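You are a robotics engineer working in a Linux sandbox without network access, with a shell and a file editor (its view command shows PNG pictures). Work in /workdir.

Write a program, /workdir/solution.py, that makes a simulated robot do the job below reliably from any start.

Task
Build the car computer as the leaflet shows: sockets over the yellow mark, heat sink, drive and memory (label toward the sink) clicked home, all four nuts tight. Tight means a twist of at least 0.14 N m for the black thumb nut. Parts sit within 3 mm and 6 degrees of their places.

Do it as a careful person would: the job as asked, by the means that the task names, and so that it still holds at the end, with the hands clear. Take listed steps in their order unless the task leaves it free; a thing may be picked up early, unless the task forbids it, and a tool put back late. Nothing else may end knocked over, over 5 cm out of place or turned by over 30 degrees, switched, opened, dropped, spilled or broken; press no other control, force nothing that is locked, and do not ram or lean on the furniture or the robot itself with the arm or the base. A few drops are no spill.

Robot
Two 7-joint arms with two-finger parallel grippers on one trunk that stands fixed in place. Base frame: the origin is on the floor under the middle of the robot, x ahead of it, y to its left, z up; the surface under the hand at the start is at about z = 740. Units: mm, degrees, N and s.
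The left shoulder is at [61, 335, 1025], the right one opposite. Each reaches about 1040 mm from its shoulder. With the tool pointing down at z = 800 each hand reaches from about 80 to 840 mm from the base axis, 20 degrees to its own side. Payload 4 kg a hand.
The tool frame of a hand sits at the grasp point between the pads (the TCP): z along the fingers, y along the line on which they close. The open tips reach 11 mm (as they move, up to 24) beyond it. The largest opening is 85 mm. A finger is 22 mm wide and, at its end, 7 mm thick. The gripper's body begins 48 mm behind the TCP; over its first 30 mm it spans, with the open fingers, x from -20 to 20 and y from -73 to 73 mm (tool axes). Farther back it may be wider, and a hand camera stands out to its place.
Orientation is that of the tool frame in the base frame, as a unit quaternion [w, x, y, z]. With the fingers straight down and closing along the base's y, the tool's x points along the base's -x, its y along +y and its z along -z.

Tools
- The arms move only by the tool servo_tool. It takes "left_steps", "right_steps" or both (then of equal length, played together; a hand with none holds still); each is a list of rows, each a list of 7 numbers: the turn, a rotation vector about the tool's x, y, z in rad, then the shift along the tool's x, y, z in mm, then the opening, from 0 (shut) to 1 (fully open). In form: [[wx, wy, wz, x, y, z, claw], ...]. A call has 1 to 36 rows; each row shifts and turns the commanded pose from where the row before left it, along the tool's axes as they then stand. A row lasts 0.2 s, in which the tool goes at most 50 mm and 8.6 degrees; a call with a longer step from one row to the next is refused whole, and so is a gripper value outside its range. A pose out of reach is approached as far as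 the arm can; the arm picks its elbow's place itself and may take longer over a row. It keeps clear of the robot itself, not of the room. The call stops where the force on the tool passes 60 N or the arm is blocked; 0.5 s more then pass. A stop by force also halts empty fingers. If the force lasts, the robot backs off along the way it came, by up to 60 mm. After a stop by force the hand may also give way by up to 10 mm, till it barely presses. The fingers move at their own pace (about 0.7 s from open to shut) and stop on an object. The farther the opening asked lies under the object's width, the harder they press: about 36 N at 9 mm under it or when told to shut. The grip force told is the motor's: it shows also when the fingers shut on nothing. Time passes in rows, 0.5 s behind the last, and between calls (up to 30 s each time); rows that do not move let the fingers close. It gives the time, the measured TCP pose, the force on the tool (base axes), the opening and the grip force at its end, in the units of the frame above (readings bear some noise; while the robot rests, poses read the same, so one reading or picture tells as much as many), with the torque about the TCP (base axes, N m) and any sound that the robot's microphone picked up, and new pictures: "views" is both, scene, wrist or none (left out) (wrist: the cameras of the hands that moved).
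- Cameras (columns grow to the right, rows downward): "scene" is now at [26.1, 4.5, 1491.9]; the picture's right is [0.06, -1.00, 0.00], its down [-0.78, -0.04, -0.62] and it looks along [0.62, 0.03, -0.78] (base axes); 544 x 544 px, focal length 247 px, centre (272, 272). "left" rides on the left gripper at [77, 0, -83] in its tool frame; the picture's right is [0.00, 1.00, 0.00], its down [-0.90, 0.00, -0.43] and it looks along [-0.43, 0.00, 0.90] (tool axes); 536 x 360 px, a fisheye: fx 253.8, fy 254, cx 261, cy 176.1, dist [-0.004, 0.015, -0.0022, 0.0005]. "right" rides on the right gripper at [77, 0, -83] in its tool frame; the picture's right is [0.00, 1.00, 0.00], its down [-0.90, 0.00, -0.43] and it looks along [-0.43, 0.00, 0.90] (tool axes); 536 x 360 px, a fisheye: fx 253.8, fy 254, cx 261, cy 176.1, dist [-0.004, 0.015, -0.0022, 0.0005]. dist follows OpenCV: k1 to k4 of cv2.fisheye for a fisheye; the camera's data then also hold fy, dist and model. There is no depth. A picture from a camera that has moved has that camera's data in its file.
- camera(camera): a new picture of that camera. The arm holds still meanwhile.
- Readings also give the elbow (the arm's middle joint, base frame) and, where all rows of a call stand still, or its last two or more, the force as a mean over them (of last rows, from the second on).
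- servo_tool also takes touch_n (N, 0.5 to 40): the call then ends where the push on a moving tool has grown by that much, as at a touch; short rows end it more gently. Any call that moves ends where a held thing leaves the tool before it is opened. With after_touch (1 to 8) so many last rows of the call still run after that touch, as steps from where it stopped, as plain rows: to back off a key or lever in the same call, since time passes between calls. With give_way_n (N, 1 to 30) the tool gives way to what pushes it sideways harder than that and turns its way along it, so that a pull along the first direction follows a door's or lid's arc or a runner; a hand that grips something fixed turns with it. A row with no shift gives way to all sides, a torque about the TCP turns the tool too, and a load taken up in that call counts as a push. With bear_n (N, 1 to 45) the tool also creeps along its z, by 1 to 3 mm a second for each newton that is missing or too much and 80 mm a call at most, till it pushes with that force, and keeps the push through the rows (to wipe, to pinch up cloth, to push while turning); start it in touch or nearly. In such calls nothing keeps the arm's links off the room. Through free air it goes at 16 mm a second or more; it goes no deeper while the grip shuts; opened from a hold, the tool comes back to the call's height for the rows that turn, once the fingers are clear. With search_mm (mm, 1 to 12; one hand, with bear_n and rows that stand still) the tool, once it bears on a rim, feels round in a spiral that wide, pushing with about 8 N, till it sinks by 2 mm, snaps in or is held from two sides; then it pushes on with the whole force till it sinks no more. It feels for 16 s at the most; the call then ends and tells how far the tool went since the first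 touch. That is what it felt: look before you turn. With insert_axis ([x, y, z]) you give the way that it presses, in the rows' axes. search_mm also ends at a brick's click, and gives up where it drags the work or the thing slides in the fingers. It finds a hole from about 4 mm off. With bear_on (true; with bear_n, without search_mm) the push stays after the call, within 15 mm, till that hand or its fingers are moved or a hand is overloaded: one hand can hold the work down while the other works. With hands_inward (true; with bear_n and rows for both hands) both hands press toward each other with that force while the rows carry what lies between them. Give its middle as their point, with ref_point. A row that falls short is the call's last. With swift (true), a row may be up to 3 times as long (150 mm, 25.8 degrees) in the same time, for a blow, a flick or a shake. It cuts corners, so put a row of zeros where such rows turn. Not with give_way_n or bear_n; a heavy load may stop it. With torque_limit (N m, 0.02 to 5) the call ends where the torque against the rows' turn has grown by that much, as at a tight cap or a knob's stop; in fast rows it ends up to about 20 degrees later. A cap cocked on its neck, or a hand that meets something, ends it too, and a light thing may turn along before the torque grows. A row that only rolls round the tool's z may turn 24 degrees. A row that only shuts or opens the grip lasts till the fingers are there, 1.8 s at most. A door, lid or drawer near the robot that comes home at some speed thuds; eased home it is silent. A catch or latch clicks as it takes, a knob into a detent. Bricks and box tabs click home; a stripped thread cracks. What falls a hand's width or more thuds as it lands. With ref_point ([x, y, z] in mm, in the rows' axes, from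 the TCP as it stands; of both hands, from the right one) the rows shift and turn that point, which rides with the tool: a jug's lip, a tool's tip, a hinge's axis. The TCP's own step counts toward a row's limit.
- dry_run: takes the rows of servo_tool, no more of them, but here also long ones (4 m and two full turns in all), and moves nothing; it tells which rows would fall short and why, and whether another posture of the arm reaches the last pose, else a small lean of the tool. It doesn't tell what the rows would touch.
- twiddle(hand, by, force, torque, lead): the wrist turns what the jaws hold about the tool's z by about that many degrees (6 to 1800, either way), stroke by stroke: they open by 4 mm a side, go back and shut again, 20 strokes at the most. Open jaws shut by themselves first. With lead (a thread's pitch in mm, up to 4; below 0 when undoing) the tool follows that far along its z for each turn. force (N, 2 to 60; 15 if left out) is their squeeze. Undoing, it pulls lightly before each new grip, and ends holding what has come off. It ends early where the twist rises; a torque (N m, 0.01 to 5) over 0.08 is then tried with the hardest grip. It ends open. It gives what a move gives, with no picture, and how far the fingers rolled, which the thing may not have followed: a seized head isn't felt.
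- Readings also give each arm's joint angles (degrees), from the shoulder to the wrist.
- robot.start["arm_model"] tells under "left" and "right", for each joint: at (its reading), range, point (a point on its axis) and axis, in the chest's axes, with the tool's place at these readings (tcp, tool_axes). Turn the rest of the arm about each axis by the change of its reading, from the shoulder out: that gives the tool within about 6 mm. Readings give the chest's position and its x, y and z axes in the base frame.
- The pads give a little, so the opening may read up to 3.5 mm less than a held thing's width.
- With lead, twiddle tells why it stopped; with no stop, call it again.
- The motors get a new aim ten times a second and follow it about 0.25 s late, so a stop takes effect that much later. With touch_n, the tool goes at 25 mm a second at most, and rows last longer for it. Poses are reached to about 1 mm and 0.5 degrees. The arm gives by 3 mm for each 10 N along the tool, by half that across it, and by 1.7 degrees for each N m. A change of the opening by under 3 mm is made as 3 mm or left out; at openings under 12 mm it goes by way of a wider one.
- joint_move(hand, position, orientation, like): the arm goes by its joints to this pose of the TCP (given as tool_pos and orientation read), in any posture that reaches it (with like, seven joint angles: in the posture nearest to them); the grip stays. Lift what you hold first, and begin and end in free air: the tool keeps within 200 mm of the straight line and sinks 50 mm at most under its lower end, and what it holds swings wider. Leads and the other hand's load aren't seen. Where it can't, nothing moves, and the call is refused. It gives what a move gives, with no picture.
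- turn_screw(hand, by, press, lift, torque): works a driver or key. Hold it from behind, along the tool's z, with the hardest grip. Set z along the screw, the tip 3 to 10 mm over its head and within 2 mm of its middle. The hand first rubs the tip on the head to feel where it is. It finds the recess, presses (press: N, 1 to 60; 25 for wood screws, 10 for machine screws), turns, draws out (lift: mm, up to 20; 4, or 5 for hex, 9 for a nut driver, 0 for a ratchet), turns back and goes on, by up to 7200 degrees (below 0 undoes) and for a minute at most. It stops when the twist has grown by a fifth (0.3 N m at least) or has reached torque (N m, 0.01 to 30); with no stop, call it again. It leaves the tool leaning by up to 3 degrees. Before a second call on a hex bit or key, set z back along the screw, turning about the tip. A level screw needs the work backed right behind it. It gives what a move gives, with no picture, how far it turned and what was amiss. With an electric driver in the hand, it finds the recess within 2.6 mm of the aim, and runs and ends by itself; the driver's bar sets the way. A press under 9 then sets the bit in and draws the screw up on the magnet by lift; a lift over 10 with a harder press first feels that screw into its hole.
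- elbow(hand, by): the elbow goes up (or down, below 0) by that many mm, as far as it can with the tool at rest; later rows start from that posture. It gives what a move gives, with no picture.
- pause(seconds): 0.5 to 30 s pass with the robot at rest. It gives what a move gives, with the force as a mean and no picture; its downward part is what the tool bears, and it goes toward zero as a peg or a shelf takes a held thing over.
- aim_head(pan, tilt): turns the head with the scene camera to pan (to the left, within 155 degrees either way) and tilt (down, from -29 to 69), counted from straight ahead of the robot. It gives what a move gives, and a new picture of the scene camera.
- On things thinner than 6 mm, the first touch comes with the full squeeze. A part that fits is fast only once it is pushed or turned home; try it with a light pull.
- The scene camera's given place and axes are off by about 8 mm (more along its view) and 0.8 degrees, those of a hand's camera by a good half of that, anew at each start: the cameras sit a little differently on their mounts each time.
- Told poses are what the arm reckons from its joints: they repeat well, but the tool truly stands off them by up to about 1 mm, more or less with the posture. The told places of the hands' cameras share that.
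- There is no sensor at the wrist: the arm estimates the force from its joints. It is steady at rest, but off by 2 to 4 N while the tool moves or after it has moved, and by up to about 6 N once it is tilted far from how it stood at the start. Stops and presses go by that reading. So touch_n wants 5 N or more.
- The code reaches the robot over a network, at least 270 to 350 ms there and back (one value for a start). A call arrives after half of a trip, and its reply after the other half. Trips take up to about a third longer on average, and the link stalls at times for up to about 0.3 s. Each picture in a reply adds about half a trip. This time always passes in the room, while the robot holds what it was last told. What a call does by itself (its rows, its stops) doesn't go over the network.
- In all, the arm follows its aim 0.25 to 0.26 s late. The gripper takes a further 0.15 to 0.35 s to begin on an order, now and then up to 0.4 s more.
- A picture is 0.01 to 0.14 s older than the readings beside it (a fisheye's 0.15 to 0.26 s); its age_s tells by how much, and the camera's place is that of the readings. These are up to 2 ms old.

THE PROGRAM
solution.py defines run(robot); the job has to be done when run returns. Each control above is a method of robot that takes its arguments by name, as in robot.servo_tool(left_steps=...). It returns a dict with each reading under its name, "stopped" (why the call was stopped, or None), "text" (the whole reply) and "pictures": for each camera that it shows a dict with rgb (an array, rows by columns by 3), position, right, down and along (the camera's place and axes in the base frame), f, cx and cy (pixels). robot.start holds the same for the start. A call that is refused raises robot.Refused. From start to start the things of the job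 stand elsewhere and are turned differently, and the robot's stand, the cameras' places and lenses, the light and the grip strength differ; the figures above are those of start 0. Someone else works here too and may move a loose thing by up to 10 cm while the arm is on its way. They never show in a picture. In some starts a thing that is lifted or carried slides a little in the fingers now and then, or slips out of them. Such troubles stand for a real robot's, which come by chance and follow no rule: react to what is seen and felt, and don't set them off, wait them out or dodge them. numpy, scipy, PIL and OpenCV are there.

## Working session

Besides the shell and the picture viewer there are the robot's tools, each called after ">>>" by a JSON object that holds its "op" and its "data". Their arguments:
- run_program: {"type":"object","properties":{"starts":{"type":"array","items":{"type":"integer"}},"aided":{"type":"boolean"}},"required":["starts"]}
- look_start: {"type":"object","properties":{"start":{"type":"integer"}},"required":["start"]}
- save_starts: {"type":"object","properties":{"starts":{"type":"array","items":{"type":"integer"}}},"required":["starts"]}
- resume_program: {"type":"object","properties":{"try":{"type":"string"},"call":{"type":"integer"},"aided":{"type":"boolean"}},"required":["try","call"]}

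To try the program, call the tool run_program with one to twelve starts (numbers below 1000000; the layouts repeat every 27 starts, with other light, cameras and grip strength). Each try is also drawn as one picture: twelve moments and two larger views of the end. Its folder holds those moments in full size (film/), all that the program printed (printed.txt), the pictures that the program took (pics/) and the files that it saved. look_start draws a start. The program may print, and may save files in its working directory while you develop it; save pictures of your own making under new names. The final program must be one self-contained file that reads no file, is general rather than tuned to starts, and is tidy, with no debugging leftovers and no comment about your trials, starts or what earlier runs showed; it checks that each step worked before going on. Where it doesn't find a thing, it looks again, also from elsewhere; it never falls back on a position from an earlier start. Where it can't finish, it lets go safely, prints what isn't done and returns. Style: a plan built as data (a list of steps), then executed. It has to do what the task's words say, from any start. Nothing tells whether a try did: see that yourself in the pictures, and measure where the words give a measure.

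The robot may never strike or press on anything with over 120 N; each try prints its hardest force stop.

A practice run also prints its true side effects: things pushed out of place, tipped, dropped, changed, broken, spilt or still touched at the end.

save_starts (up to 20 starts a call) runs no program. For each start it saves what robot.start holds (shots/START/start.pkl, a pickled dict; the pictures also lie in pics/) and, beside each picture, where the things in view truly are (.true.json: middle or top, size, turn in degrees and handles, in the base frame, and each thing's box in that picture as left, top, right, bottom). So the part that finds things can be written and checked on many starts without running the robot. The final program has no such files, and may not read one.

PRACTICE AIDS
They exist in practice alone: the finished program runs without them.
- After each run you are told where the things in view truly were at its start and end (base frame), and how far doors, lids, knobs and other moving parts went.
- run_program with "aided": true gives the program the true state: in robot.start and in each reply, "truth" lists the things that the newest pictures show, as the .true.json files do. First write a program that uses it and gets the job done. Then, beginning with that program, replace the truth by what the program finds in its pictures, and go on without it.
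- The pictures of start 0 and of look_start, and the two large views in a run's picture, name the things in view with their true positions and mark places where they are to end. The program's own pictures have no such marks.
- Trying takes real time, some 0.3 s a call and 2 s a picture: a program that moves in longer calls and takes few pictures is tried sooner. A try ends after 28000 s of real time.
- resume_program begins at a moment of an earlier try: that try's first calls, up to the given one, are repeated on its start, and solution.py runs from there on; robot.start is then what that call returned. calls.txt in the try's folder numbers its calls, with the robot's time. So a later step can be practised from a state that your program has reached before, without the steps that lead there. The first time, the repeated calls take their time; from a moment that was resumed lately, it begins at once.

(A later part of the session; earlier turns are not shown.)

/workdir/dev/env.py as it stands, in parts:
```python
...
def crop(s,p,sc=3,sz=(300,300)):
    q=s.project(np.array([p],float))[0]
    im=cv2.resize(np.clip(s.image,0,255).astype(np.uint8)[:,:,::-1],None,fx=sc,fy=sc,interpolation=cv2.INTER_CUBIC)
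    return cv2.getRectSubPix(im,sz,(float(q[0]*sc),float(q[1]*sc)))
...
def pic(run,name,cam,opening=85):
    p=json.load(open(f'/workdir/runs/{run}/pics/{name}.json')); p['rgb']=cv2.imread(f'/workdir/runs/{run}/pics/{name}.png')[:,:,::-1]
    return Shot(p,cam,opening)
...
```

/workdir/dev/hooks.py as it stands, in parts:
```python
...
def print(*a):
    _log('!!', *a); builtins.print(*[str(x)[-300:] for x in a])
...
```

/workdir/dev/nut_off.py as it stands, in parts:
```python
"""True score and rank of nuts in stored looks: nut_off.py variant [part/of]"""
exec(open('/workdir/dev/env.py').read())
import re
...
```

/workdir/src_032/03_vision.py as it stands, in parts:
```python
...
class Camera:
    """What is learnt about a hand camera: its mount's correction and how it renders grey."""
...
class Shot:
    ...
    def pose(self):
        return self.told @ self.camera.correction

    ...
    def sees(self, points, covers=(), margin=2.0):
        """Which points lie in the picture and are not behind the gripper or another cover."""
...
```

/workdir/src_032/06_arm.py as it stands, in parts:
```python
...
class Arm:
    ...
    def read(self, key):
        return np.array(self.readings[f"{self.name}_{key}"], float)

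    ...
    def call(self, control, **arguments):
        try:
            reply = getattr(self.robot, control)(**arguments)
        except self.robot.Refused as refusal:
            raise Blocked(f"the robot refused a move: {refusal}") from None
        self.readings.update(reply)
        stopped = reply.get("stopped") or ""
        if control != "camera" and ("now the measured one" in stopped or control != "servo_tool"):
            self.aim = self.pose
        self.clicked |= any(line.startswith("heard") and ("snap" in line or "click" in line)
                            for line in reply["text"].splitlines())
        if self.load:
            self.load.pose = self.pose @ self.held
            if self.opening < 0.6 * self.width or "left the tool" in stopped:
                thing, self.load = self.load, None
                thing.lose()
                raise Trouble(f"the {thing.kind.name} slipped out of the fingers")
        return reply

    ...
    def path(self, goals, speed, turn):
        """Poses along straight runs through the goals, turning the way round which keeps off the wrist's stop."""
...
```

>>> {"op": "run_program", "data": {"starts": [210,211,212,213,214,215,216,217,226,236]}}

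```text
start 210: the program ran to its end; ended at 1678 s after 507 calls; force stops 0; side effects: none; picture: runs/032_start210/film.png
truly, at the start (base frame, mm): computer base plate middle [594.0, 13.0, 789.0], turned -89.0 degrees; main board middle [676.0, 214.0, 771.0], turned -89.0 degrees; top plate with fan middle [681.0, -186.0, 771.0], turned -89.0 degrees; brass spacer middle [433.0, -59.0, 762.0], turned -127.0 degrees; brass spacer middle [464.0, -116.0, 762.0], turned -44.0 degrees; brass spacer middle [581.0, -311.0, 746.0], turned 1.0 degrees; brass spacer middle [438.0, -174.0, 762.0], turned 72.0 degrees; blue heat sink middle [442.0, 134.0, 753.0], turned -45.0 degrees; blue memory card middle [571.0, 257.0, 768.0], turned -89.0 degrees; red flash drive middle [511.0, 257.0, 771.0], turned -89.0 degrees; black thumb nut middle [478.0, -6.0, 759.0], turned -114.0 degrees; black thumb nut middle [543.0, -108.0, 759.0], turned -50.0 degrees; black thumb nut middle [556.0, -335.0, 747.0], turned -51.0 degrees; black thumb nut middle [429.0, -253.0, 747.0], turned 162.0 degrees; grey work board middle [614.0, 13.0, 753.0], turned -89.0 degrees
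truly, at the end (base frame, mm): computer base plate middle [595.0, 12.0, 789.0], turned -90.0 degrees; main board middle [595.0, 13.0, 777.0], turned -90.0 degrees; top plate with fan middle [595.0, 12.0, 823.0], turned -89.0 degrees; brass spacer middle [639.0, -41.0, 792.0], turned -81.0 degrees; brass spacer middle [639.0, 67.0, 792.0], turned -81.0 degrees; brass spacer middle [551.0, -43.0, 792.0], turned -47.0 degrees; blue memory card middle [635.0, 13.0, 786.0], turned -90.0 degrees; red flash drive middle [595.0, -20.0, 789.0], turned 90.0 degrees; black thumb nut middle [550.0, 66.0, 825.0], turned -139.0 degrees; black thumb nut middle [638.0, 66.0, 825.0], turned -46.0 degrees; black thumb nut middle [639.0, -42.0, 825.0], turned -47.0 degrees; black thumb nut middle [551.0, -42.0, 825.0], turned 112.0 degrees; green work shorts middle [582.0, 481.0, 773.0], its own corners (two of the hem, then the upper outer ends) [[572.0, 435.0, 741.0], [701.0, 444.0, 741.0], [700.0, 549.0, 745.0], [552.0, 574.0, 742.0]], the middle of its top edge [658.0, 501.0, 741.0], 18% lying open
The computer is built.

start 211: the program ran to its end; ended at 1784 s after 565 calls; force stops 0; side effects: none; picture: runs/032_start211/film.png
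truly, at the start (base frame, mm): computer base plate middle [638.0, -28.0, 789.0], turned -90.0 degrees; main board middle [722.0, 172.0, 771.0], turned -90.0 degrees; top plate with fan middle [723.0, -228.0, 771.0], turned -90.0 degrees; brass spacer middle [472.0, -172.0, 762.0], turned -12.0 degrees; brass spacer middle [525.0, -22.0, 774.0], turned 1.0 degrees; brass spacer middle [493.0, -76.0, 762.0], turned -78.0 degrees; brass spacer middle [491.0, -228.0, 746.0], turned 86.0 degrees; blue heat sink middle [524.0, 106.0, 765.0], turned -94.0 degrees; blue memory card middle [618.0, 217.0, 768.0], turned -90.0 degrees; red flash drive middle [558.0, 217.0, 771.0], turned -90.0 degrees; black thumb nut middle [524.0, -153.0, 759.0], turned 107.0 degrees; black thumb nut middle [590.0, -170.0, 759.0], turned -178.0 degrees; black thumb nut middle [483.0, -298.0, 747.0], turned 33.0 degrees; black thumb nut middle [495.0, -377.0, 747.0], turned 15.0 degrees; grey work board middle [658.0, -28.0, 753.0], turned -90.0 degrees
truly, at the end (base frame, mm): computer base plate middle [620.0, -26.0, 789.0], turned -91.0 degrees; main board middle [620.0, -26.0, 777.0], turned -91.0 degrees; top plate with fan middle [620.0, -25.0, 823.0], turned -91.0 degrees; brass spacer middle [665.0, 28.0, 792.0], turned -35.0 degrees; brass spacer middle [664.0, -80.0, 792.0], turned -37.0 degrees; brass spacer middle [576.0, -79.0, 792.0], turned 129.0 degrees; red flash drive middle [620.0, -59.0, 789.0], turned -91.0 degrees; black thumb nut middle [665.0, 28.0, 825.0], turned 99.0 degrees; black thumb nut middle [576.0, -79.0, 825.0], turned 157.0 degrees; black thumb nut middle [664.0, -80.0, 825.0], turned 11.0 degrees; black thumb nut middle [577.0, 29.0, 825.0], turned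 16.0 degrees; green work shorts middle [632.0, 431.0, 773.0], its own corners (two of the hem, then the upper outer ends) [[622.0, 385.0, 741.0], [751.0, 394.0, 741.0], [750.0, 499.0, 745.0], [602.0, 524.0, 742.0]], the middle of its top edge [708.0, 451.0, 741.0], 18% lying open
nut 2: the thumb nut is no longer where it was seen
The computer is built.

start 212: the program ran to its end; ended at 1694 s after 520 calls; force stops 0; side effects: none; picture: runs/032_start212/film.png
truly, at the start (base frame, mm): computer base plate middle [688.0, -78.0, 789.0], turned -90.0 degrees; main board middle [772.0, 122.0, 771.0], turned -90.0 degrees; top plate with fan middle [773.0, -278.0, 771.0], turned -90.0 degrees; brass spacer middle [645.0, -185.0, 774.0], turned 35.0 degrees; brass spacer middle [545.0, -253.0, 762.0], turned -35.0 degrees; brass spacer middle [663.0, -252.0, 774.0], turned 115.0 degrees; brass spacer middle [604.0, -268.0, 774.0], turned 126.0 degrees; blue heat sink middle [670.0, 41.0, 765.0], turned 89.0 degrees; blue memory card middle [668.0, 167.0, 768.0], turned -90.0 degrees; red flash drive middle [608.0, 167.0, 771.0], turned -90.0 degrees; black thumb nut middle [535.0, -109.0, 747.0], turned -13.0 degrees; black thumb nut middle [533.0, -157.0, 747.0], turned -79.0 degrees; black thumb nut middle [583.0, -320.0, 759.0], turned -2.0 degrees; black thumb nut middle [535.0, -416.0, 747.0], turned -180.0 degrees; grey work board middle [708.0, -78.0, 753.0], turned -90.0 degrees
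truly, at the end (base frame, mm): computer base plate middle [489.0, 4.0, 777.0], turned -90.0 degrees; main board middle [490.0, 4.0, 765.0], turned -90.0 degrees; top plate with fan middle [489.0, 4.0, 811.0], turned -90.0 degrees; brass spacer middle [445.0, -49.0, 780.0], turned 53.0 degrees; brass spacer middle [534.0, -50.0, 780.0], turned -172.0 degrees; blue memory card middle [530.0, 4.0, 774.0], turned -90.0 degrees; red flash drive middle [490.0, -29.0, 777.0], turned -90.0 degrees; black thumb nut middle [533.0, -50.0, 813.0], turned -47.0 degrees; black thumb nut middle [445.0, -50.0, 813.0], turned 54.0 degrees; black thumb nut middle [445.0, 58.0, 813.0], turned 16.0 degrees; black thumb nut middle [533.0, 58.0, 813.0], turned -165.0 degrees; green work shorts middle [682.0, 381.0, 773.0], its own corners (two of the hem, then the upper outer ends) [[672.0, 336.0, 741.0], [801.0, 344.0, 741.0], [800.0, 449.0, 745.0], [652.0, 474.0, 742.0]], the middle of its top edge [758.0, 401.0, 741.0], 18% lying open
The computer is built.

start 213: the program ran to its end; ended at 1868 s after 582 calls; force stops 0; side effects: none; picture: runs/032_start213/film.png
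truly, at the start (base frame, mm): computer base plate middle [588.0, 22.0, 789.0], turned -90.0 degrees; main board middle [672.0, 222.0, 771.0], turned -90.0 degrees; top plate with fan middle [673.0, -178.0, 771.0], turned -90.0 degrees; brass spacer middle [428.0, 3.0, 762.0], turned 96.0 degrees; brass spacer middle [558.0, -122.0, 774.0], turned -114.0 degrees; brass spacer middle [559.0, -152.0, 774.0], turned -119.0 degrees; brass spacer middle [462.0, -175.0, 762.0], turned -114.0 degrees; blue heat sink middle [428.0, 257.0, 753.0], turned -45.0 degrees; blue memory card middle [568.0, 267.0, 768.0], turned -90.0 degrees; red flash drive middle [508.0, 267.0, 771.0], turned -90.0 degrees; black thumb nut middle [575.0, -275.0, 759.0], turned 79.0 degrees; black thumb nut middle [471.0, 13.0, 759.0], turned -167.0 degrees; black thumb nut middle [519.0, -290.0, 747.0], turned 163.0 degrees; black thumb nut middle [447.0, -290.0, 747.0], turned 14.0 degrees; grey work board middle [608.0, 22.0, 753.0], turned -90.0 degrees
truly, at the end (base frame, mm): computer base plate middle [588.0, 22.0, 789.0], turned -90.0 degrees; main board middle [588.0, 22.0, 777.0], turned -91.0 degrees; top plate with fan middle [588.0, 22.0, 823.0], turned -90.0 degrees; brass spacer middle [632.0, -33.0, 792.0], turned 127.0 degrees; brass spacer middle [632.0, 75.0, 792.0], turned -141.0 degrees; brass spacer middle [545.0, -32.0, 792.0], turned -87.0 degrees; red flash drive middle [588.0, -11.0, 789.0], turned 89.0 degrees; black thumb nut middle [632.0, -32.0, 825.0], turned 71.0 degrees; black thumb nut middle [633.0, 76.0, 825.0], turned 172.0 degrees; black thumb nut middle [544.0, -32.0, 825.0], turned 70.0 degrees; black thumb nut middle [545.0, 76.0, 825.0], turned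 25.0 degrees; green work shorts middle [582.0, 481.0, 773.0], its own corners (two of the hem, then the upper outer ends) [[572.0, 435.0, 741.0], [701.0, 444.0, 741.0], [700.0, 549.0, 745.0], [552.0, 574.0, 742.0]], the middle of its top edge [658.0, 501.0, 741.0], 18% lying open
spacer 2: the spacer slipped out of the fingers
spacer 4: the spacer slipped out of the fingers
The computer is built.

start 214: the program ran to its end; ended at 1910 s after 601 calls; force stops 0; side effects: none; picture: runs/032_start214/film.png
truly, at the start (base frame, mm): computer base plate middle [607.0, -83.0, 789.0], turned 161.0 degrees; main board middle [722.0, 122.0, 771.0], turned -90.0 degrees; top plate with fan middle [723.0, -278.0, 771.0], turned -90.0 degrees; brass spacer middle [638.0, -322.0, 774.0], turned 30.0 degrees; brass spacer middle [533.0, -286.0, 774.0], turned -147.0 degrees; brass spacer middle [484.0, -239.0, 762.0], turned 80.0 degrees; brass spacer middle [500.0, -278.0, 762.0], turned -135.0 degrees; blue heat sink middle [543.0, 104.0, 765.0], turned -50.0 degrees; blue memory card middle [618.0, 167.0, 768.0], turned -90.0 degrees; red flash drive middle [558.0, 167.0, 771.0], turned -90.0 degrees; black thumb nut middle [628.0, -377.0, 759.0], turned -178.0 degrees; black thumb nut middle [519.0, -206.0, 759.0], turned 146.0 degrees; black thumb nut middle [583.0, -306.0, 759.0], turned 100.0 degrees; black thumb nut middle [557.0, -409.0, 747.0], turned 135.0 degrees; grey work board middle [658.0, -78.0, 753.0], turned -90.0 degrees
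truly, at the end (base frame, mm): computer base plate middle [595.0, -69.0, 789.0], turned -93.0 degrees; main board middle [595.0, -69.0, 777.0], turned -93.0 degrees; top plate with fan middle [595.0, -68.0, 823.0], turned -93.0 degrees; brass spacer middle [636.0, -125.0, 792.0], turned -83.0 degrees; brass spacer middle [548.0, -119.0, 792.0], turned -125.0 degrees; red flash drive middle [594.0, -102.0, 789.0], turned 86.0 degrees; black thumb nut middle [642.0, -17.0, 825.0], turned -166.0 degrees; black thumb nut middle [636.0, -125.0, 825.0], turned 118.0 degrees; black thumb nut middle [554.0, -12.0, 825.0], turned 108.0 degrees; black thumb nut middle [548.0, -120.0, 825.0], turned -65.0 degrees; green work shorts middle [632.0, 381.0, 773.0], its own corners (two of the hem, then the upper outer ends) [[622.0, 335.0, 741.0], [751.0, 344.0, 741.0], [750.0, 449.0, 745.0], [602.0, 474.0, 742.0]], the middle of its top edge [708.0, 401.0, 741.0], 18% lying open; grey work board middle [658.0, -78.0, 753.0], turned -90.0 degrees
heat sink: the heat sink slipped out of the fingers
top plate: the top plate slipped out of the fingers
The computer is built.

start 215: the program ran to its end; ended at 2547 s after 1119 calls; force stops 0; side effects: none; picture: runs/032_start215/film.png
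truly, at the start (base frame, mm): computer base plate middle [638.0, -28.0, 789.0], turned -90.0 degrees; main board middle [722.0, 172.0, 771.0], turned -90.0 degrees; top plate with fan middle [723.0, -228.0, 771.0], turned -90.0 degrees; brass spacer middle [571.0, -188.0, 774.0], turned -155.0 degrees; brass spacer middle [622.0, -141.0, 774.0], turned -67.0 degrees; brass spacer middle [493.0, -115.0, 762.0], turned 54.0 degrees; brass spacer middle [489.0, -153.0, 746.0], turned -90.0 degrees; blue heat sink middle [492.0, 140.0, 759.0], turned 48.0 degrees; blue memory card middle [618.0, 217.0, 768.0], turned -90.0 degrees; red flash drive middle [558.0, 217.0, 771.0], turned -90.0 degrees; black thumb nut middle [537.0, -76.0, 759.0], turned -116.0 degrees; black thumb nut middle [613.0, -356.0, 747.0], turned -36.0 degrees; black thumb nut middle [591.0, -251.0, 759.0], turned 3.0 degrees; black thumb nut middle [463.0, -266.0, 747.0], turned 0.0 degrees; grey work board middle [658.0, -28.0, 753.0], turned -90.0 degrees
truly, at the end (base frame, mm): computer base plate middle [639.0, 4.0, 789.0], turned -89.0 degrees; main board middle [638.0, 4.0, 777.0], turned -90.0 degrees; top plate with fan middle [639.0, 3.0, 823.0], turned -89.0 degrees; brass spacer middle [595.0, 58.0, 792.0], turned -134.0 degrees; brass spacer middle [683.0, -50.0, 792.0], turned 0.0 degrees; brass spacer middle [596.0, -50.0, 792.0], turned 55.0 degrees; red flash drive middle [639.0, -29.0, 789.0], turned 90.0 degrees; black thumb nut middle [682.0, 58.0, 825.0], turned -161.0 degrees; black thumb nut middle [594.0, 57.0, 825.0], turned 36.0 degrees; black thumb nut middle [683.0, -50.0, 825.0], turned -15.0 degrees; black thumb nut middle [574.0, -43.0, 765.0], turned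 -168.0 degrees; green work shorts middle [632.0, 431.0, 773.0], its own corners (two of the hem, then the upper outer ends) [[622.0, 385.0, 741.0], [751.0, 394.0, 741.0], [750.0, 498.0, 745.0], [602.0, 524.0, 742.0]], the middle of its top edge [708.0, 451.0, 741.0], 18% lying open
main board: the main board slipped out of the fingers
spacer 4: the spacer is no longer where it was seen
spacer 4: the spacer slipped out of the fingers
spacer 4: the spacer slipped out of the fingers
nut 3: the thumb nut slipped out of the fingers
nut 4: no loose thumb nut is to be seen
nut 4: no loose thumb nut is to be seen
nut 4: no loose thumb nut is to be seen
nut 4: no loose thumb nut is to be seen
nut 4: no loose thumb nut is to be seen
nut 4: no loose thumb nut is to be seen
Not done: nut 4

start 216: the program ran to its end; ended at 1546 s after 454 calls; force stops 0; side effects: none; picture: runs/032_start216/film.png
truly, at the start (base frame, mm): computer base plate middle [638.0, 22.0, 789.0], turned -90.0 degrees; main board middle [722.0, 222.0, 771.0], turned -90.0 degrees; top plate with fan middle [723.0, -178.0, 771.0], turned -90.0 degrees; brass spacer middle [546.0, -3.0, 774.0], turned -9.0 degrees; brass spacer middle [478.0, -151.0, 762.0], turned 70.0 degrees; brass spacer middle [505.0, -139.0, 762.0], turned 175.0 degrees; brass spacer middle [625.0, -260.0, 774.0], turned 30.0 degrees; blue heat sink middle [606.0, 346.0, 753.0], turned -87.0 degrees; blue memory card middle [618.0, 267.0, 768.0], turned -90.0 degrees; red flash drive middle [558.0, 267.0, 771.0], turned -90.0 degrees; black thumb nut middle [505.0, -37.0, 747.0], turned 61.0 degrees; black thumb nut middle [523.0, -185.0, 759.0], turned -51.0 degrees; black thumb nut middle [575.0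, -252.0, 759.0], turned 32.0 degrees; black thumb nut middle [527.0, -272.0, 759.0], turned 21.0 degrees; grey work board middle [658.0, 22.0, 753.0], turned -90.0 degrees; green work shorts middle [632.0, 481.0, 773.0], its own corners (two of the hem, then the upper outer ends) [[622.0, 435.0, 741.0], [751.0, 444.0, 741.0], [750.0, 549.0, 745.0], [602.0, 574.0, 742.0]], the middle of its top edge [708.0, 501.0, 741.0], 18% lying open
truly, at the end (base frame, mm): computer base plate middle [639.0, 21.0, 789.0], turned -90.0 degrees; main board middle [639.0, 21.0, 777.0], turned -90.0 degrees; top plate with fan middle [640.0, 21.0, 823.0], turned -90.0 degrees; brass spacer middle [595.0, -32.0, 792.0], turned -19.0 degrees; brass spacer middle [683.0, 75.0, 792.0], turned 6.0 degrees; brass spacer middle [683.0, -33.0, 792.0], turned -131.0 degrees; brass spacer middle [596.0, 75.0, 792.0], turned 53.0 degrees; blue memory card middle [680.0, 20.0, 786.0], turned -90.0 degrees; red flash drive middle [640.0, -12.0, 789.0], turned 89.0 degrees; black thumb nut middle [683.0, 75.0, 825.0], turned -2.0 degrees; black thumb nut middle [683.0, -33.0, 825.0], turned -100.0 degrees; black thumb nut middle [595.0, 75.0, 825.0], turned 38.0 degrees; black thumb nut middle [595.0, -33.0, 825.0], turned 17.0 degrees; green work shorts middle [632.0, 481.0, 773.0], its own corners (two of the hem, then the upper outer ends) [[622.0, 435.0, 741.0], [751.0, 444.0, 741.0], [750.0, 549.0, 745.0], [602.0, 574.0, 742.0]], the middle of its top edge [708.0, 501.0, 741.0], 18% lying open
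The computer is built.

start 217: the program ran to its end; ended at 1997 s after 643 calls; force stops 0; side effects: none; picture: runs/032_start217/film.png
truly, at the start (base frame, mm): computer base plate middle [678.0, -69.0, 789.0], turned 29.0 degrees; main board middle [791.0, 138.0, 771.0], turned -90.0 degrees; top plate with fan middle [790.0, -262.0, 771.0], turned -90.0 degrees; brass spacer middle [530.0, -161.0, 762.0], turned -26.0 degrees; brass spacer middle [660.0, -394.0, 762.0], turned -157.0 degrees; brass spacer middle [517.0, -268.0, 762.0], turned 159.0 degrees; brass spacer middle [700.0, -392.0, 762.0], turned 10.0 degrees; blue heat sink middle [627.0, 126.0, 765.0], turned 154.0 degrees; blue memory card middle [686.0, 183.0, 768.0], turned -90.0 degrees; red flash drive middle [626.0, 183.0, 771.0], turned -90.0 degrees; black thumb nut middle [544.0, -261.0, 747.0], turned -89.0 degrees; black thumb nut middle [544.0, -216.0, 747.0], turned 103.0 degrees; black thumb nut middle [617.0, -430.0, 747.0], turned -104.0 degrees; black thumb nut middle [586.0, -352.0, 759.0], turned 138.0 degrees; grey work board middle [726.0, -62.0, 753.0], turned -90.0 degrees
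truly, at the end (base frame, mm): computer base plate middle [512.0, -33.0, 777.0], turned -86.0 degrees; main board middle [511.0, -33.0, 765.0], turned -86.0 degrees; top plate with fan middle [512.0, -33.0, 811.0], turned -86.0 degrees; brass spacer middle [560.0, -83.0, 780.0], turned -78.0 degrees; brass spacer middle [472.0, -89.0, 780.0], turned -170.0 degrees; red flash drive middle [514.0, -66.0, 777.0], turned -85.0 degrees; black thumb nut middle [472.0, -90.0, 813.0], turned -46.0 degrees; black thumb nut middle [464.0, 18.0, 813.0], turned -140.0 degrees; black thumb nut middle [551.0, 25.0, 813.0], turned -101.0 degrees; black thumb nut middle [560.0, -83.0, 813.0], turned 106.0 degrees; green work shorts middle [682.0, 381.0, 773.0], its own corners (two of the hem, then the upper outer ends) [[672.0, 336.0, 741.0], [801.0, 344.0, 741.0], [800.0, 449.0, 745.0], [652.0, 474.0, 742.0]], the middle of its top edge [758.0, 401.0, 741.0], 18% lying open
nut 2: the thumb nut is no longer where it was seen
nut 4: the left arm fell short
The computer is built.

start 226: the program ran to its end; ended at 2119 s after 714 calls; force stops 0; side effects: none; picture: runs/032_start226/film.png
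truly, at the start (base frame, mm): computer base plate middle [676.0, 26.0, 789.0], turned -7.0 degrees; main board middle [772.0, 222.0, 771.0], turned -90.0 degrees; top plate with fan middle [773.0, -178.0, 771.0], turned -90.0 degrees; brass spacer middle [556.0, -144.0, 762.0], turned -66.0 degrees; brass spacer middle [515.0, -51.0, 762.0], turned -157.0 degrees; brass spacer middle [518.0, -104.0, 762.0], turned 118.0 degrees; brass spacer middle [692.0, -138.0, 774.0], turned 118.0 degrees; blue heat sink middle [615.0, 211.0, 765.0], turned -54.0 degrees; blue memory card middle [668.0, 267.0, 768.0], turned -90.0 degrees; red flash drive middle [608.0, 267.0, 771.0], turned -90.0 degrees; black thumb nut middle [613.0, -112.0, 759.0], turned 8.0 degrees; black thumb nut middle [545.0, 5.0, 747.0], turned 158.0 degrees; black thumb nut middle [557.0, -251.0, 747.0], turned -35.0 degrees; black thumb nut middle [653.0, -323.0, 747.0], turned 96.0 degrees; grey work board middle [708.0, 22.0, 753.0], turned -90.0 degrees
truly, at the end (base frame, mm): computer base plate middle [639.0, 10.0, 789.0], turned -88.0 degrees; main board middle [639.0, 10.0, 777.0], turned -88.0 degrees; top plate with fan middle [639.0, 10.0, 823.0], turned -88.0 degrees; brass spacer middle [593.0, 63.0, 792.0], turned -53.0 degrees; brass spacer middle [682.0, 65.0, 792.0], turned 174.0 degrees; brass spacer middle [685.0, -43.0, 792.0], turned 154.0 degrees; brass spacer middle [598.0, -45.0, 792.0], turned 139.0 degrees; blue heat sink middle [639.0, 26.0, 785.0], turned 2.0 degrees; blue memory card middle [679.0, 11.0, 786.0], turned -88.0 degrees; red flash drive middle [640.0, -23.0, 789.0], turned 92.0 degrees; black thumb nut middle [682.0, 65.0, 825.0], turned 19.0 degrees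; black thumb nut middle [594.0, 63.0, 825.0], turned -84.0 degrees; black thumb nut middle [685.0, -43.0, 825.0], turned -51.0 degrees; black thumb nut middle [597.0, -45.0, 825.0], turned -163.0 degrees; green work shorts middle [682.0, 481.0, 773.0], its own corners (two of the hem, then the upper outer ends) [[672.0, 436.0, 741.0], [801.0, 444.0, 741.0], [800.0, 549.0, 745.0], [652.0, 574.0, 742.0]], the middle of its top edge [758.0, 501.0, 741.0], 18% lying open
nut 1: the thumb nut is no longer where it was seen
nut 2: the thumb nut is no longer where it was seen
nut 4: the thumb nut slipped out of the fingers
The computer is built.

start 236: the program ran to its end; ended at 1689 s after 517 calls; force stops 0; side effects: none; picture: runs/032_start236/film.png
truly, at the start (base frame, mm): computer base plate middle [459.0, 31.0, 786.0], turned -83.0 degrees; main board middle [672.0, 222.0, 771.0], turned -90.0 degrees; top plate with fan middle [673.0, -178.0, 771.0], turned -90.0 degrees; brass spacer middle [596.0, -83.0, 774.0], turned -73.0 degrees; brass spacer middle [507.0, -156.0, 774.0], turned 180.0 degrees; brass spacer middle [491.0, -123.0, 774.0], turned 102.0 degrees; brass spacer middle [561.0, -270.0, 774.0], turned 29.0 degrees; blue heat sink middle [433.0, 203.0, 753.0], turned -46.0 degrees; blue memory card middle [568.0, 267.0, 768.0], turned -90.0 degrees; red flash drive middle [508.0, 267.0, 771.0], turned -90.0 degrees; black thumb nut middle [538.0, -112.0, 759.0], turned -10.0 degrees; black thumb nut middle [435.0, -142.0, 747.0], turned -164.0 degrees; black thumb nut middle [466.0, -294.0, 751.0], turned 144.0 degrees; black thumb nut middle [481.0, -325.0, 747.0], turned 138.0 degrees; grey work board middle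 [608.0, 22.0, 753.0], turned -90.0 degrees
truly, at the end (base frame, mm): computer base plate middle [547.0, 29.0, 789.0], turned -86.0 degrees; main board middle [547.0, 29.0, 777.0], turned -87.0 degrees; top plate with fan middle [548.0, 29.0, 823.0], turned -86.0 degrees; brass spacer middle [507.0, -27.0, 792.0], turned -167.0 degrees; brass spacer middle [594.0, -22.0, 792.0], turned 87.0 degrees; brass spacer middle [500.0, 80.0, 792.0], turned 73.0 degrees; red flash drive middle [549.0, -3.0, 789.0], turned 93.0 degrees; black thumb nut middle [588.0, 86.0, 825.0], turned -22.0 degrees; black thumb nut middle [594.0, -22.0, 825.0], turned 176.0 degrees; black thumb nut middle [507.0, -27.0, 825.0], turned -78.0 degrees; black thumb nut middle [500.0, 80.0, 825.0], turned 175.0 degrees; green work shorts middle [582.0, 481.0, 773.0], its own corners (two of the hem, then the upper outer ends) [[572.0, 435.0, 741.0], [701.0, 444.0, 741.0], [700.0, 549.0, 745.0], [552.0, 574.0, 742.0]], the middle of its top edge [658.0, 501.0, 741.0], 18% lying open
The computer is built.
```

```bash
cd /workdir; cat > /tmp/c.py <<'EOF'
exec(open('/workdir/dev/env.py').read())
np.set_printoptions(suppress=True, precision=0)
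run='032_start215'; P=np.array([574,-43,765.])
names=[os.path.basename(f)[:-4] for f in glob.glob(f'runs/{run}/pics/*.png') if 'scene' not in f]
names.sort(key=lambda n:int(n.split('_')[0]))
ims=[]; out=[]
for n in names:
    if int(n.split('_')[0])<640 or int(n.split('_')[0])>960: continue
    s=pic(run,n,Camera()); d=math.dist(s.pose[:3,3],P)
    if s.sees(P[None])[0] and d<340:
        im=crop(s,P,3,(200,200)); im=(255*(im/255.)**.75).astype(np.uint8); cv2.putText(im,f'{n[:5]} {d:.0f}',(2,14),0,.5,(0,255,255),1); ims.append(im)
print(len(names),len(ims)); ims=ims[:48]
while len(ims)%8: ims.append(ims[0]*0)
cv2.imwrite('/workdir/v/a215.png',np.vstack([np.hstack(ims[i:i+8]) for i in range(0,len(ims),8)]))
EOF
python3 /tmp/c.py; grep twiddle runs/032_start215/calls.txt | tr '\n' ';'; echo;  grep twiddle runs/032_start217/calls.txt | tr '\n' ';'; tail -75 runs/032_start217/calls.txt | tr '\n' ';' | sed 's/ s / /g; s/servo_tool/S/g;s/camera/C/g'
```

```text
315 38
566 1149.2 s twiddle;568 1221.8 s twiddle;570 1272.1 s twiddle;572 1284.9 s twiddle;601 1397.0 s twiddle;603 1469.1 s twiddle;605 1519.1 s twiddle;607 1532.3 s twiddle;684 1741.0 s twiddle;687 1814.3 s twiddle;690 1864.4 s twiddle;693 1878.2 s twiddle;
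367 763.0 s twiddle;369 836.4 s twiddle;371 887.0 s twiddle;373 900.1 s twiddle;430 1066.8 s twiddle;432 1139.9 s twiddle;434 1190.0 s twiddle;436 1203.3 s twiddle;471 1333.1 s twiddle;474 1407.1 s twiddle;476 1448.6 s twiddle;478 1461.8 s twiddle;634 1854.0 s twiddle;637 1927.7 s twiddle;639 1977.8 s twiddle;641 1991.8 s twiddle;569 1656.2 S;570 1656.5 C;571 1662.9 S;572 1664.0 S;573 1664.3 C;574 1667.5 S;575 1668.6 S;576 1668.9 C;577 1674.2 S;578 1675.2 S;579 1675.5 C;580 1680.0 S;581 1681.0 S;582 1681.4 C;583 1685.8 S;584 1686.8 S;585 1687.2 C;586 1698.8 S;587 1700.1 S;588 1700.4 C;589 1701.6 S;590 1703.3 S;591 1705.0 S;592 1706.7 S;593 1714.8 S;594 1718.8 S;595 1719.2 C;596 1720.8 S;597 1721.8 S;598 1723.9 S;599 1725.3 S;600 1727.0 S;601 1733.9 S;602 1737.3 S;603 1738.3 S;604 1738.7 C;605 1741.9 S;606 1742.9 S;607 1743.3 C;608 1748.5 S;609 1749.5 S;610 1749.9 C;611 1754.3 S;612 1755.4 S;613 1755.7 C;614 1760.1 S;615 1761.2 S;616 1761.5 C;617 1769.4 S;618 1769.7 C;619 1770.9 S;620 1772.0 S;621 1773.6 S;622 1775.3 S;623 1776.9 S;624 1779.6 S;625 1780.0 C;626 1782.4 S;627 1782.8 C;628 1784.0 S;629 1786.3 S;630 1788.2 S;631 1789.8 S;632 1790.9 S;633 1791.9 S;634 1854.0 twiddle;635 1855.1 S;636 1856.2 S;637 1927.7 twiddle;638 1928.7 S;639 1977.8 twiddle;640 1978.9 S;641 1991.8 twiddle;642 1993.4 S;643 1997.2 S;
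```

View /workdir/v/a215.png

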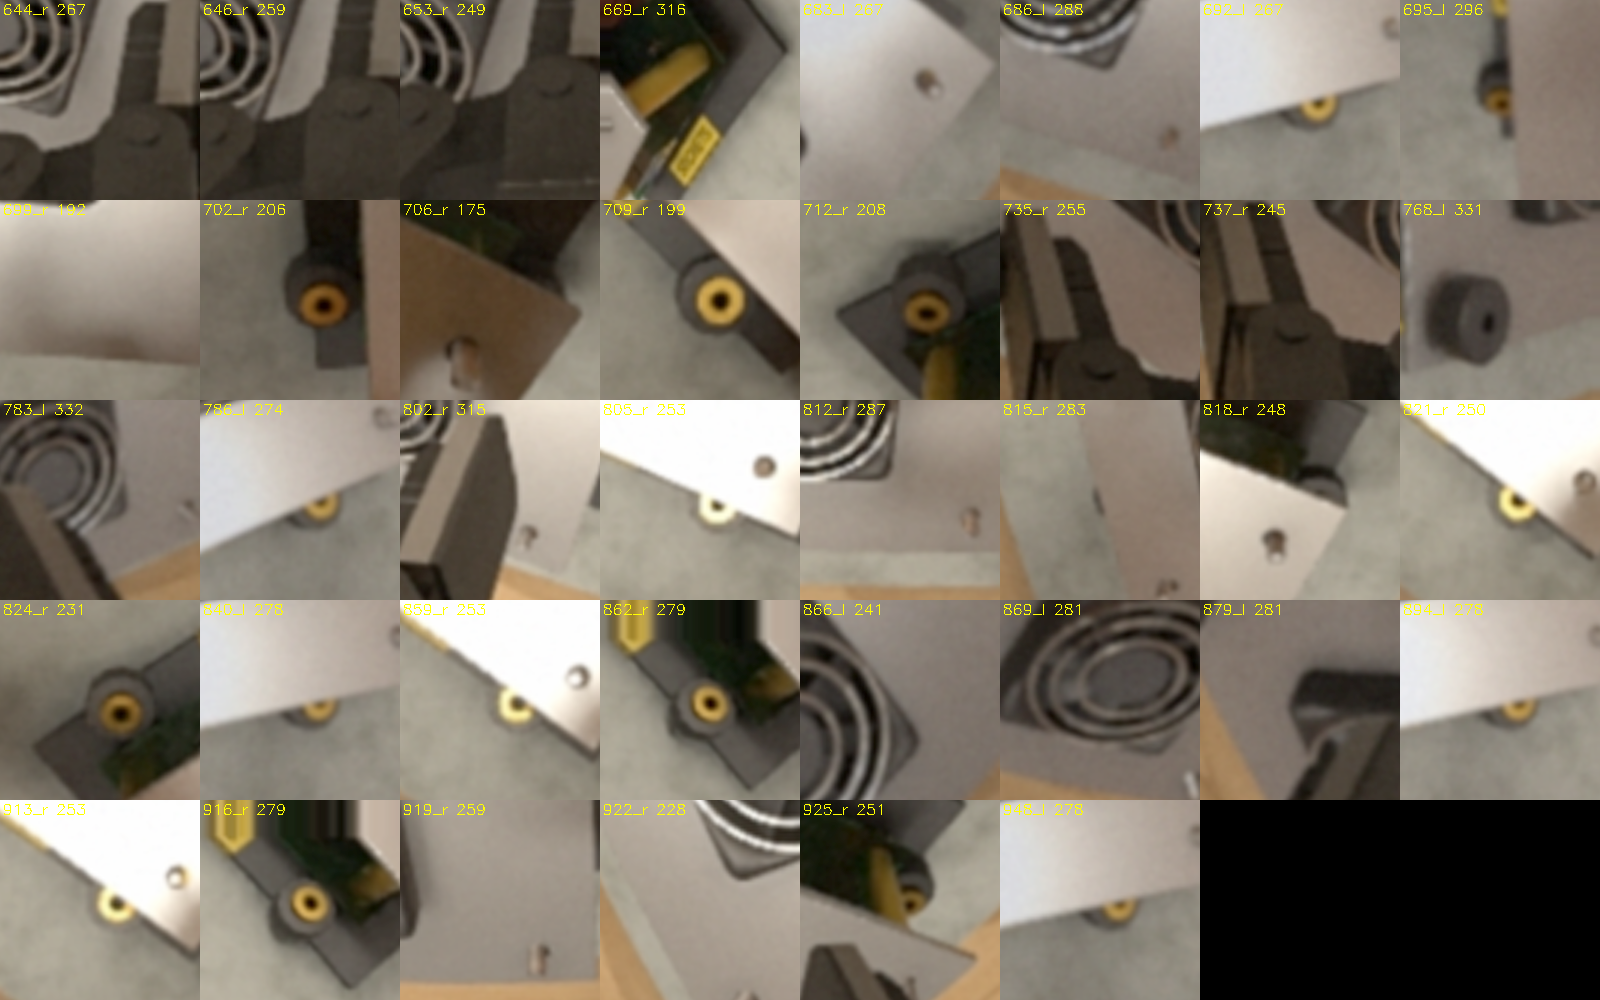

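```bash
cd /workdir; md5sum solution.py dev/solution_032.py; wc -l solution.py src/*; ls runs | tail -15
```

```text
baf6c17f84e6f5b927489a23b44350ad  solution.py
baf6c17f84e6f5b927489a23b44350ad  dev/solution_032.py
  2088 solution.py
    21 src/00_head.py
    92 src/01_geom.py
   181 src/02_shapes.py
   178 src/03_vision.py
   196 src/04_parts.py
   261 src/05_search.py
   350 src/06_arm.py
   184 src/07_bench.py
   173 src/08_planner.py
   452 src/09_job.py
  4176 total
027_start209
028_start200
029_start209
030_start209
031_start209
032_start210
032_start211
032_start212
032_start213
032_start214
032_start215
032_start216
032_start217
032_start226
032_start236
```

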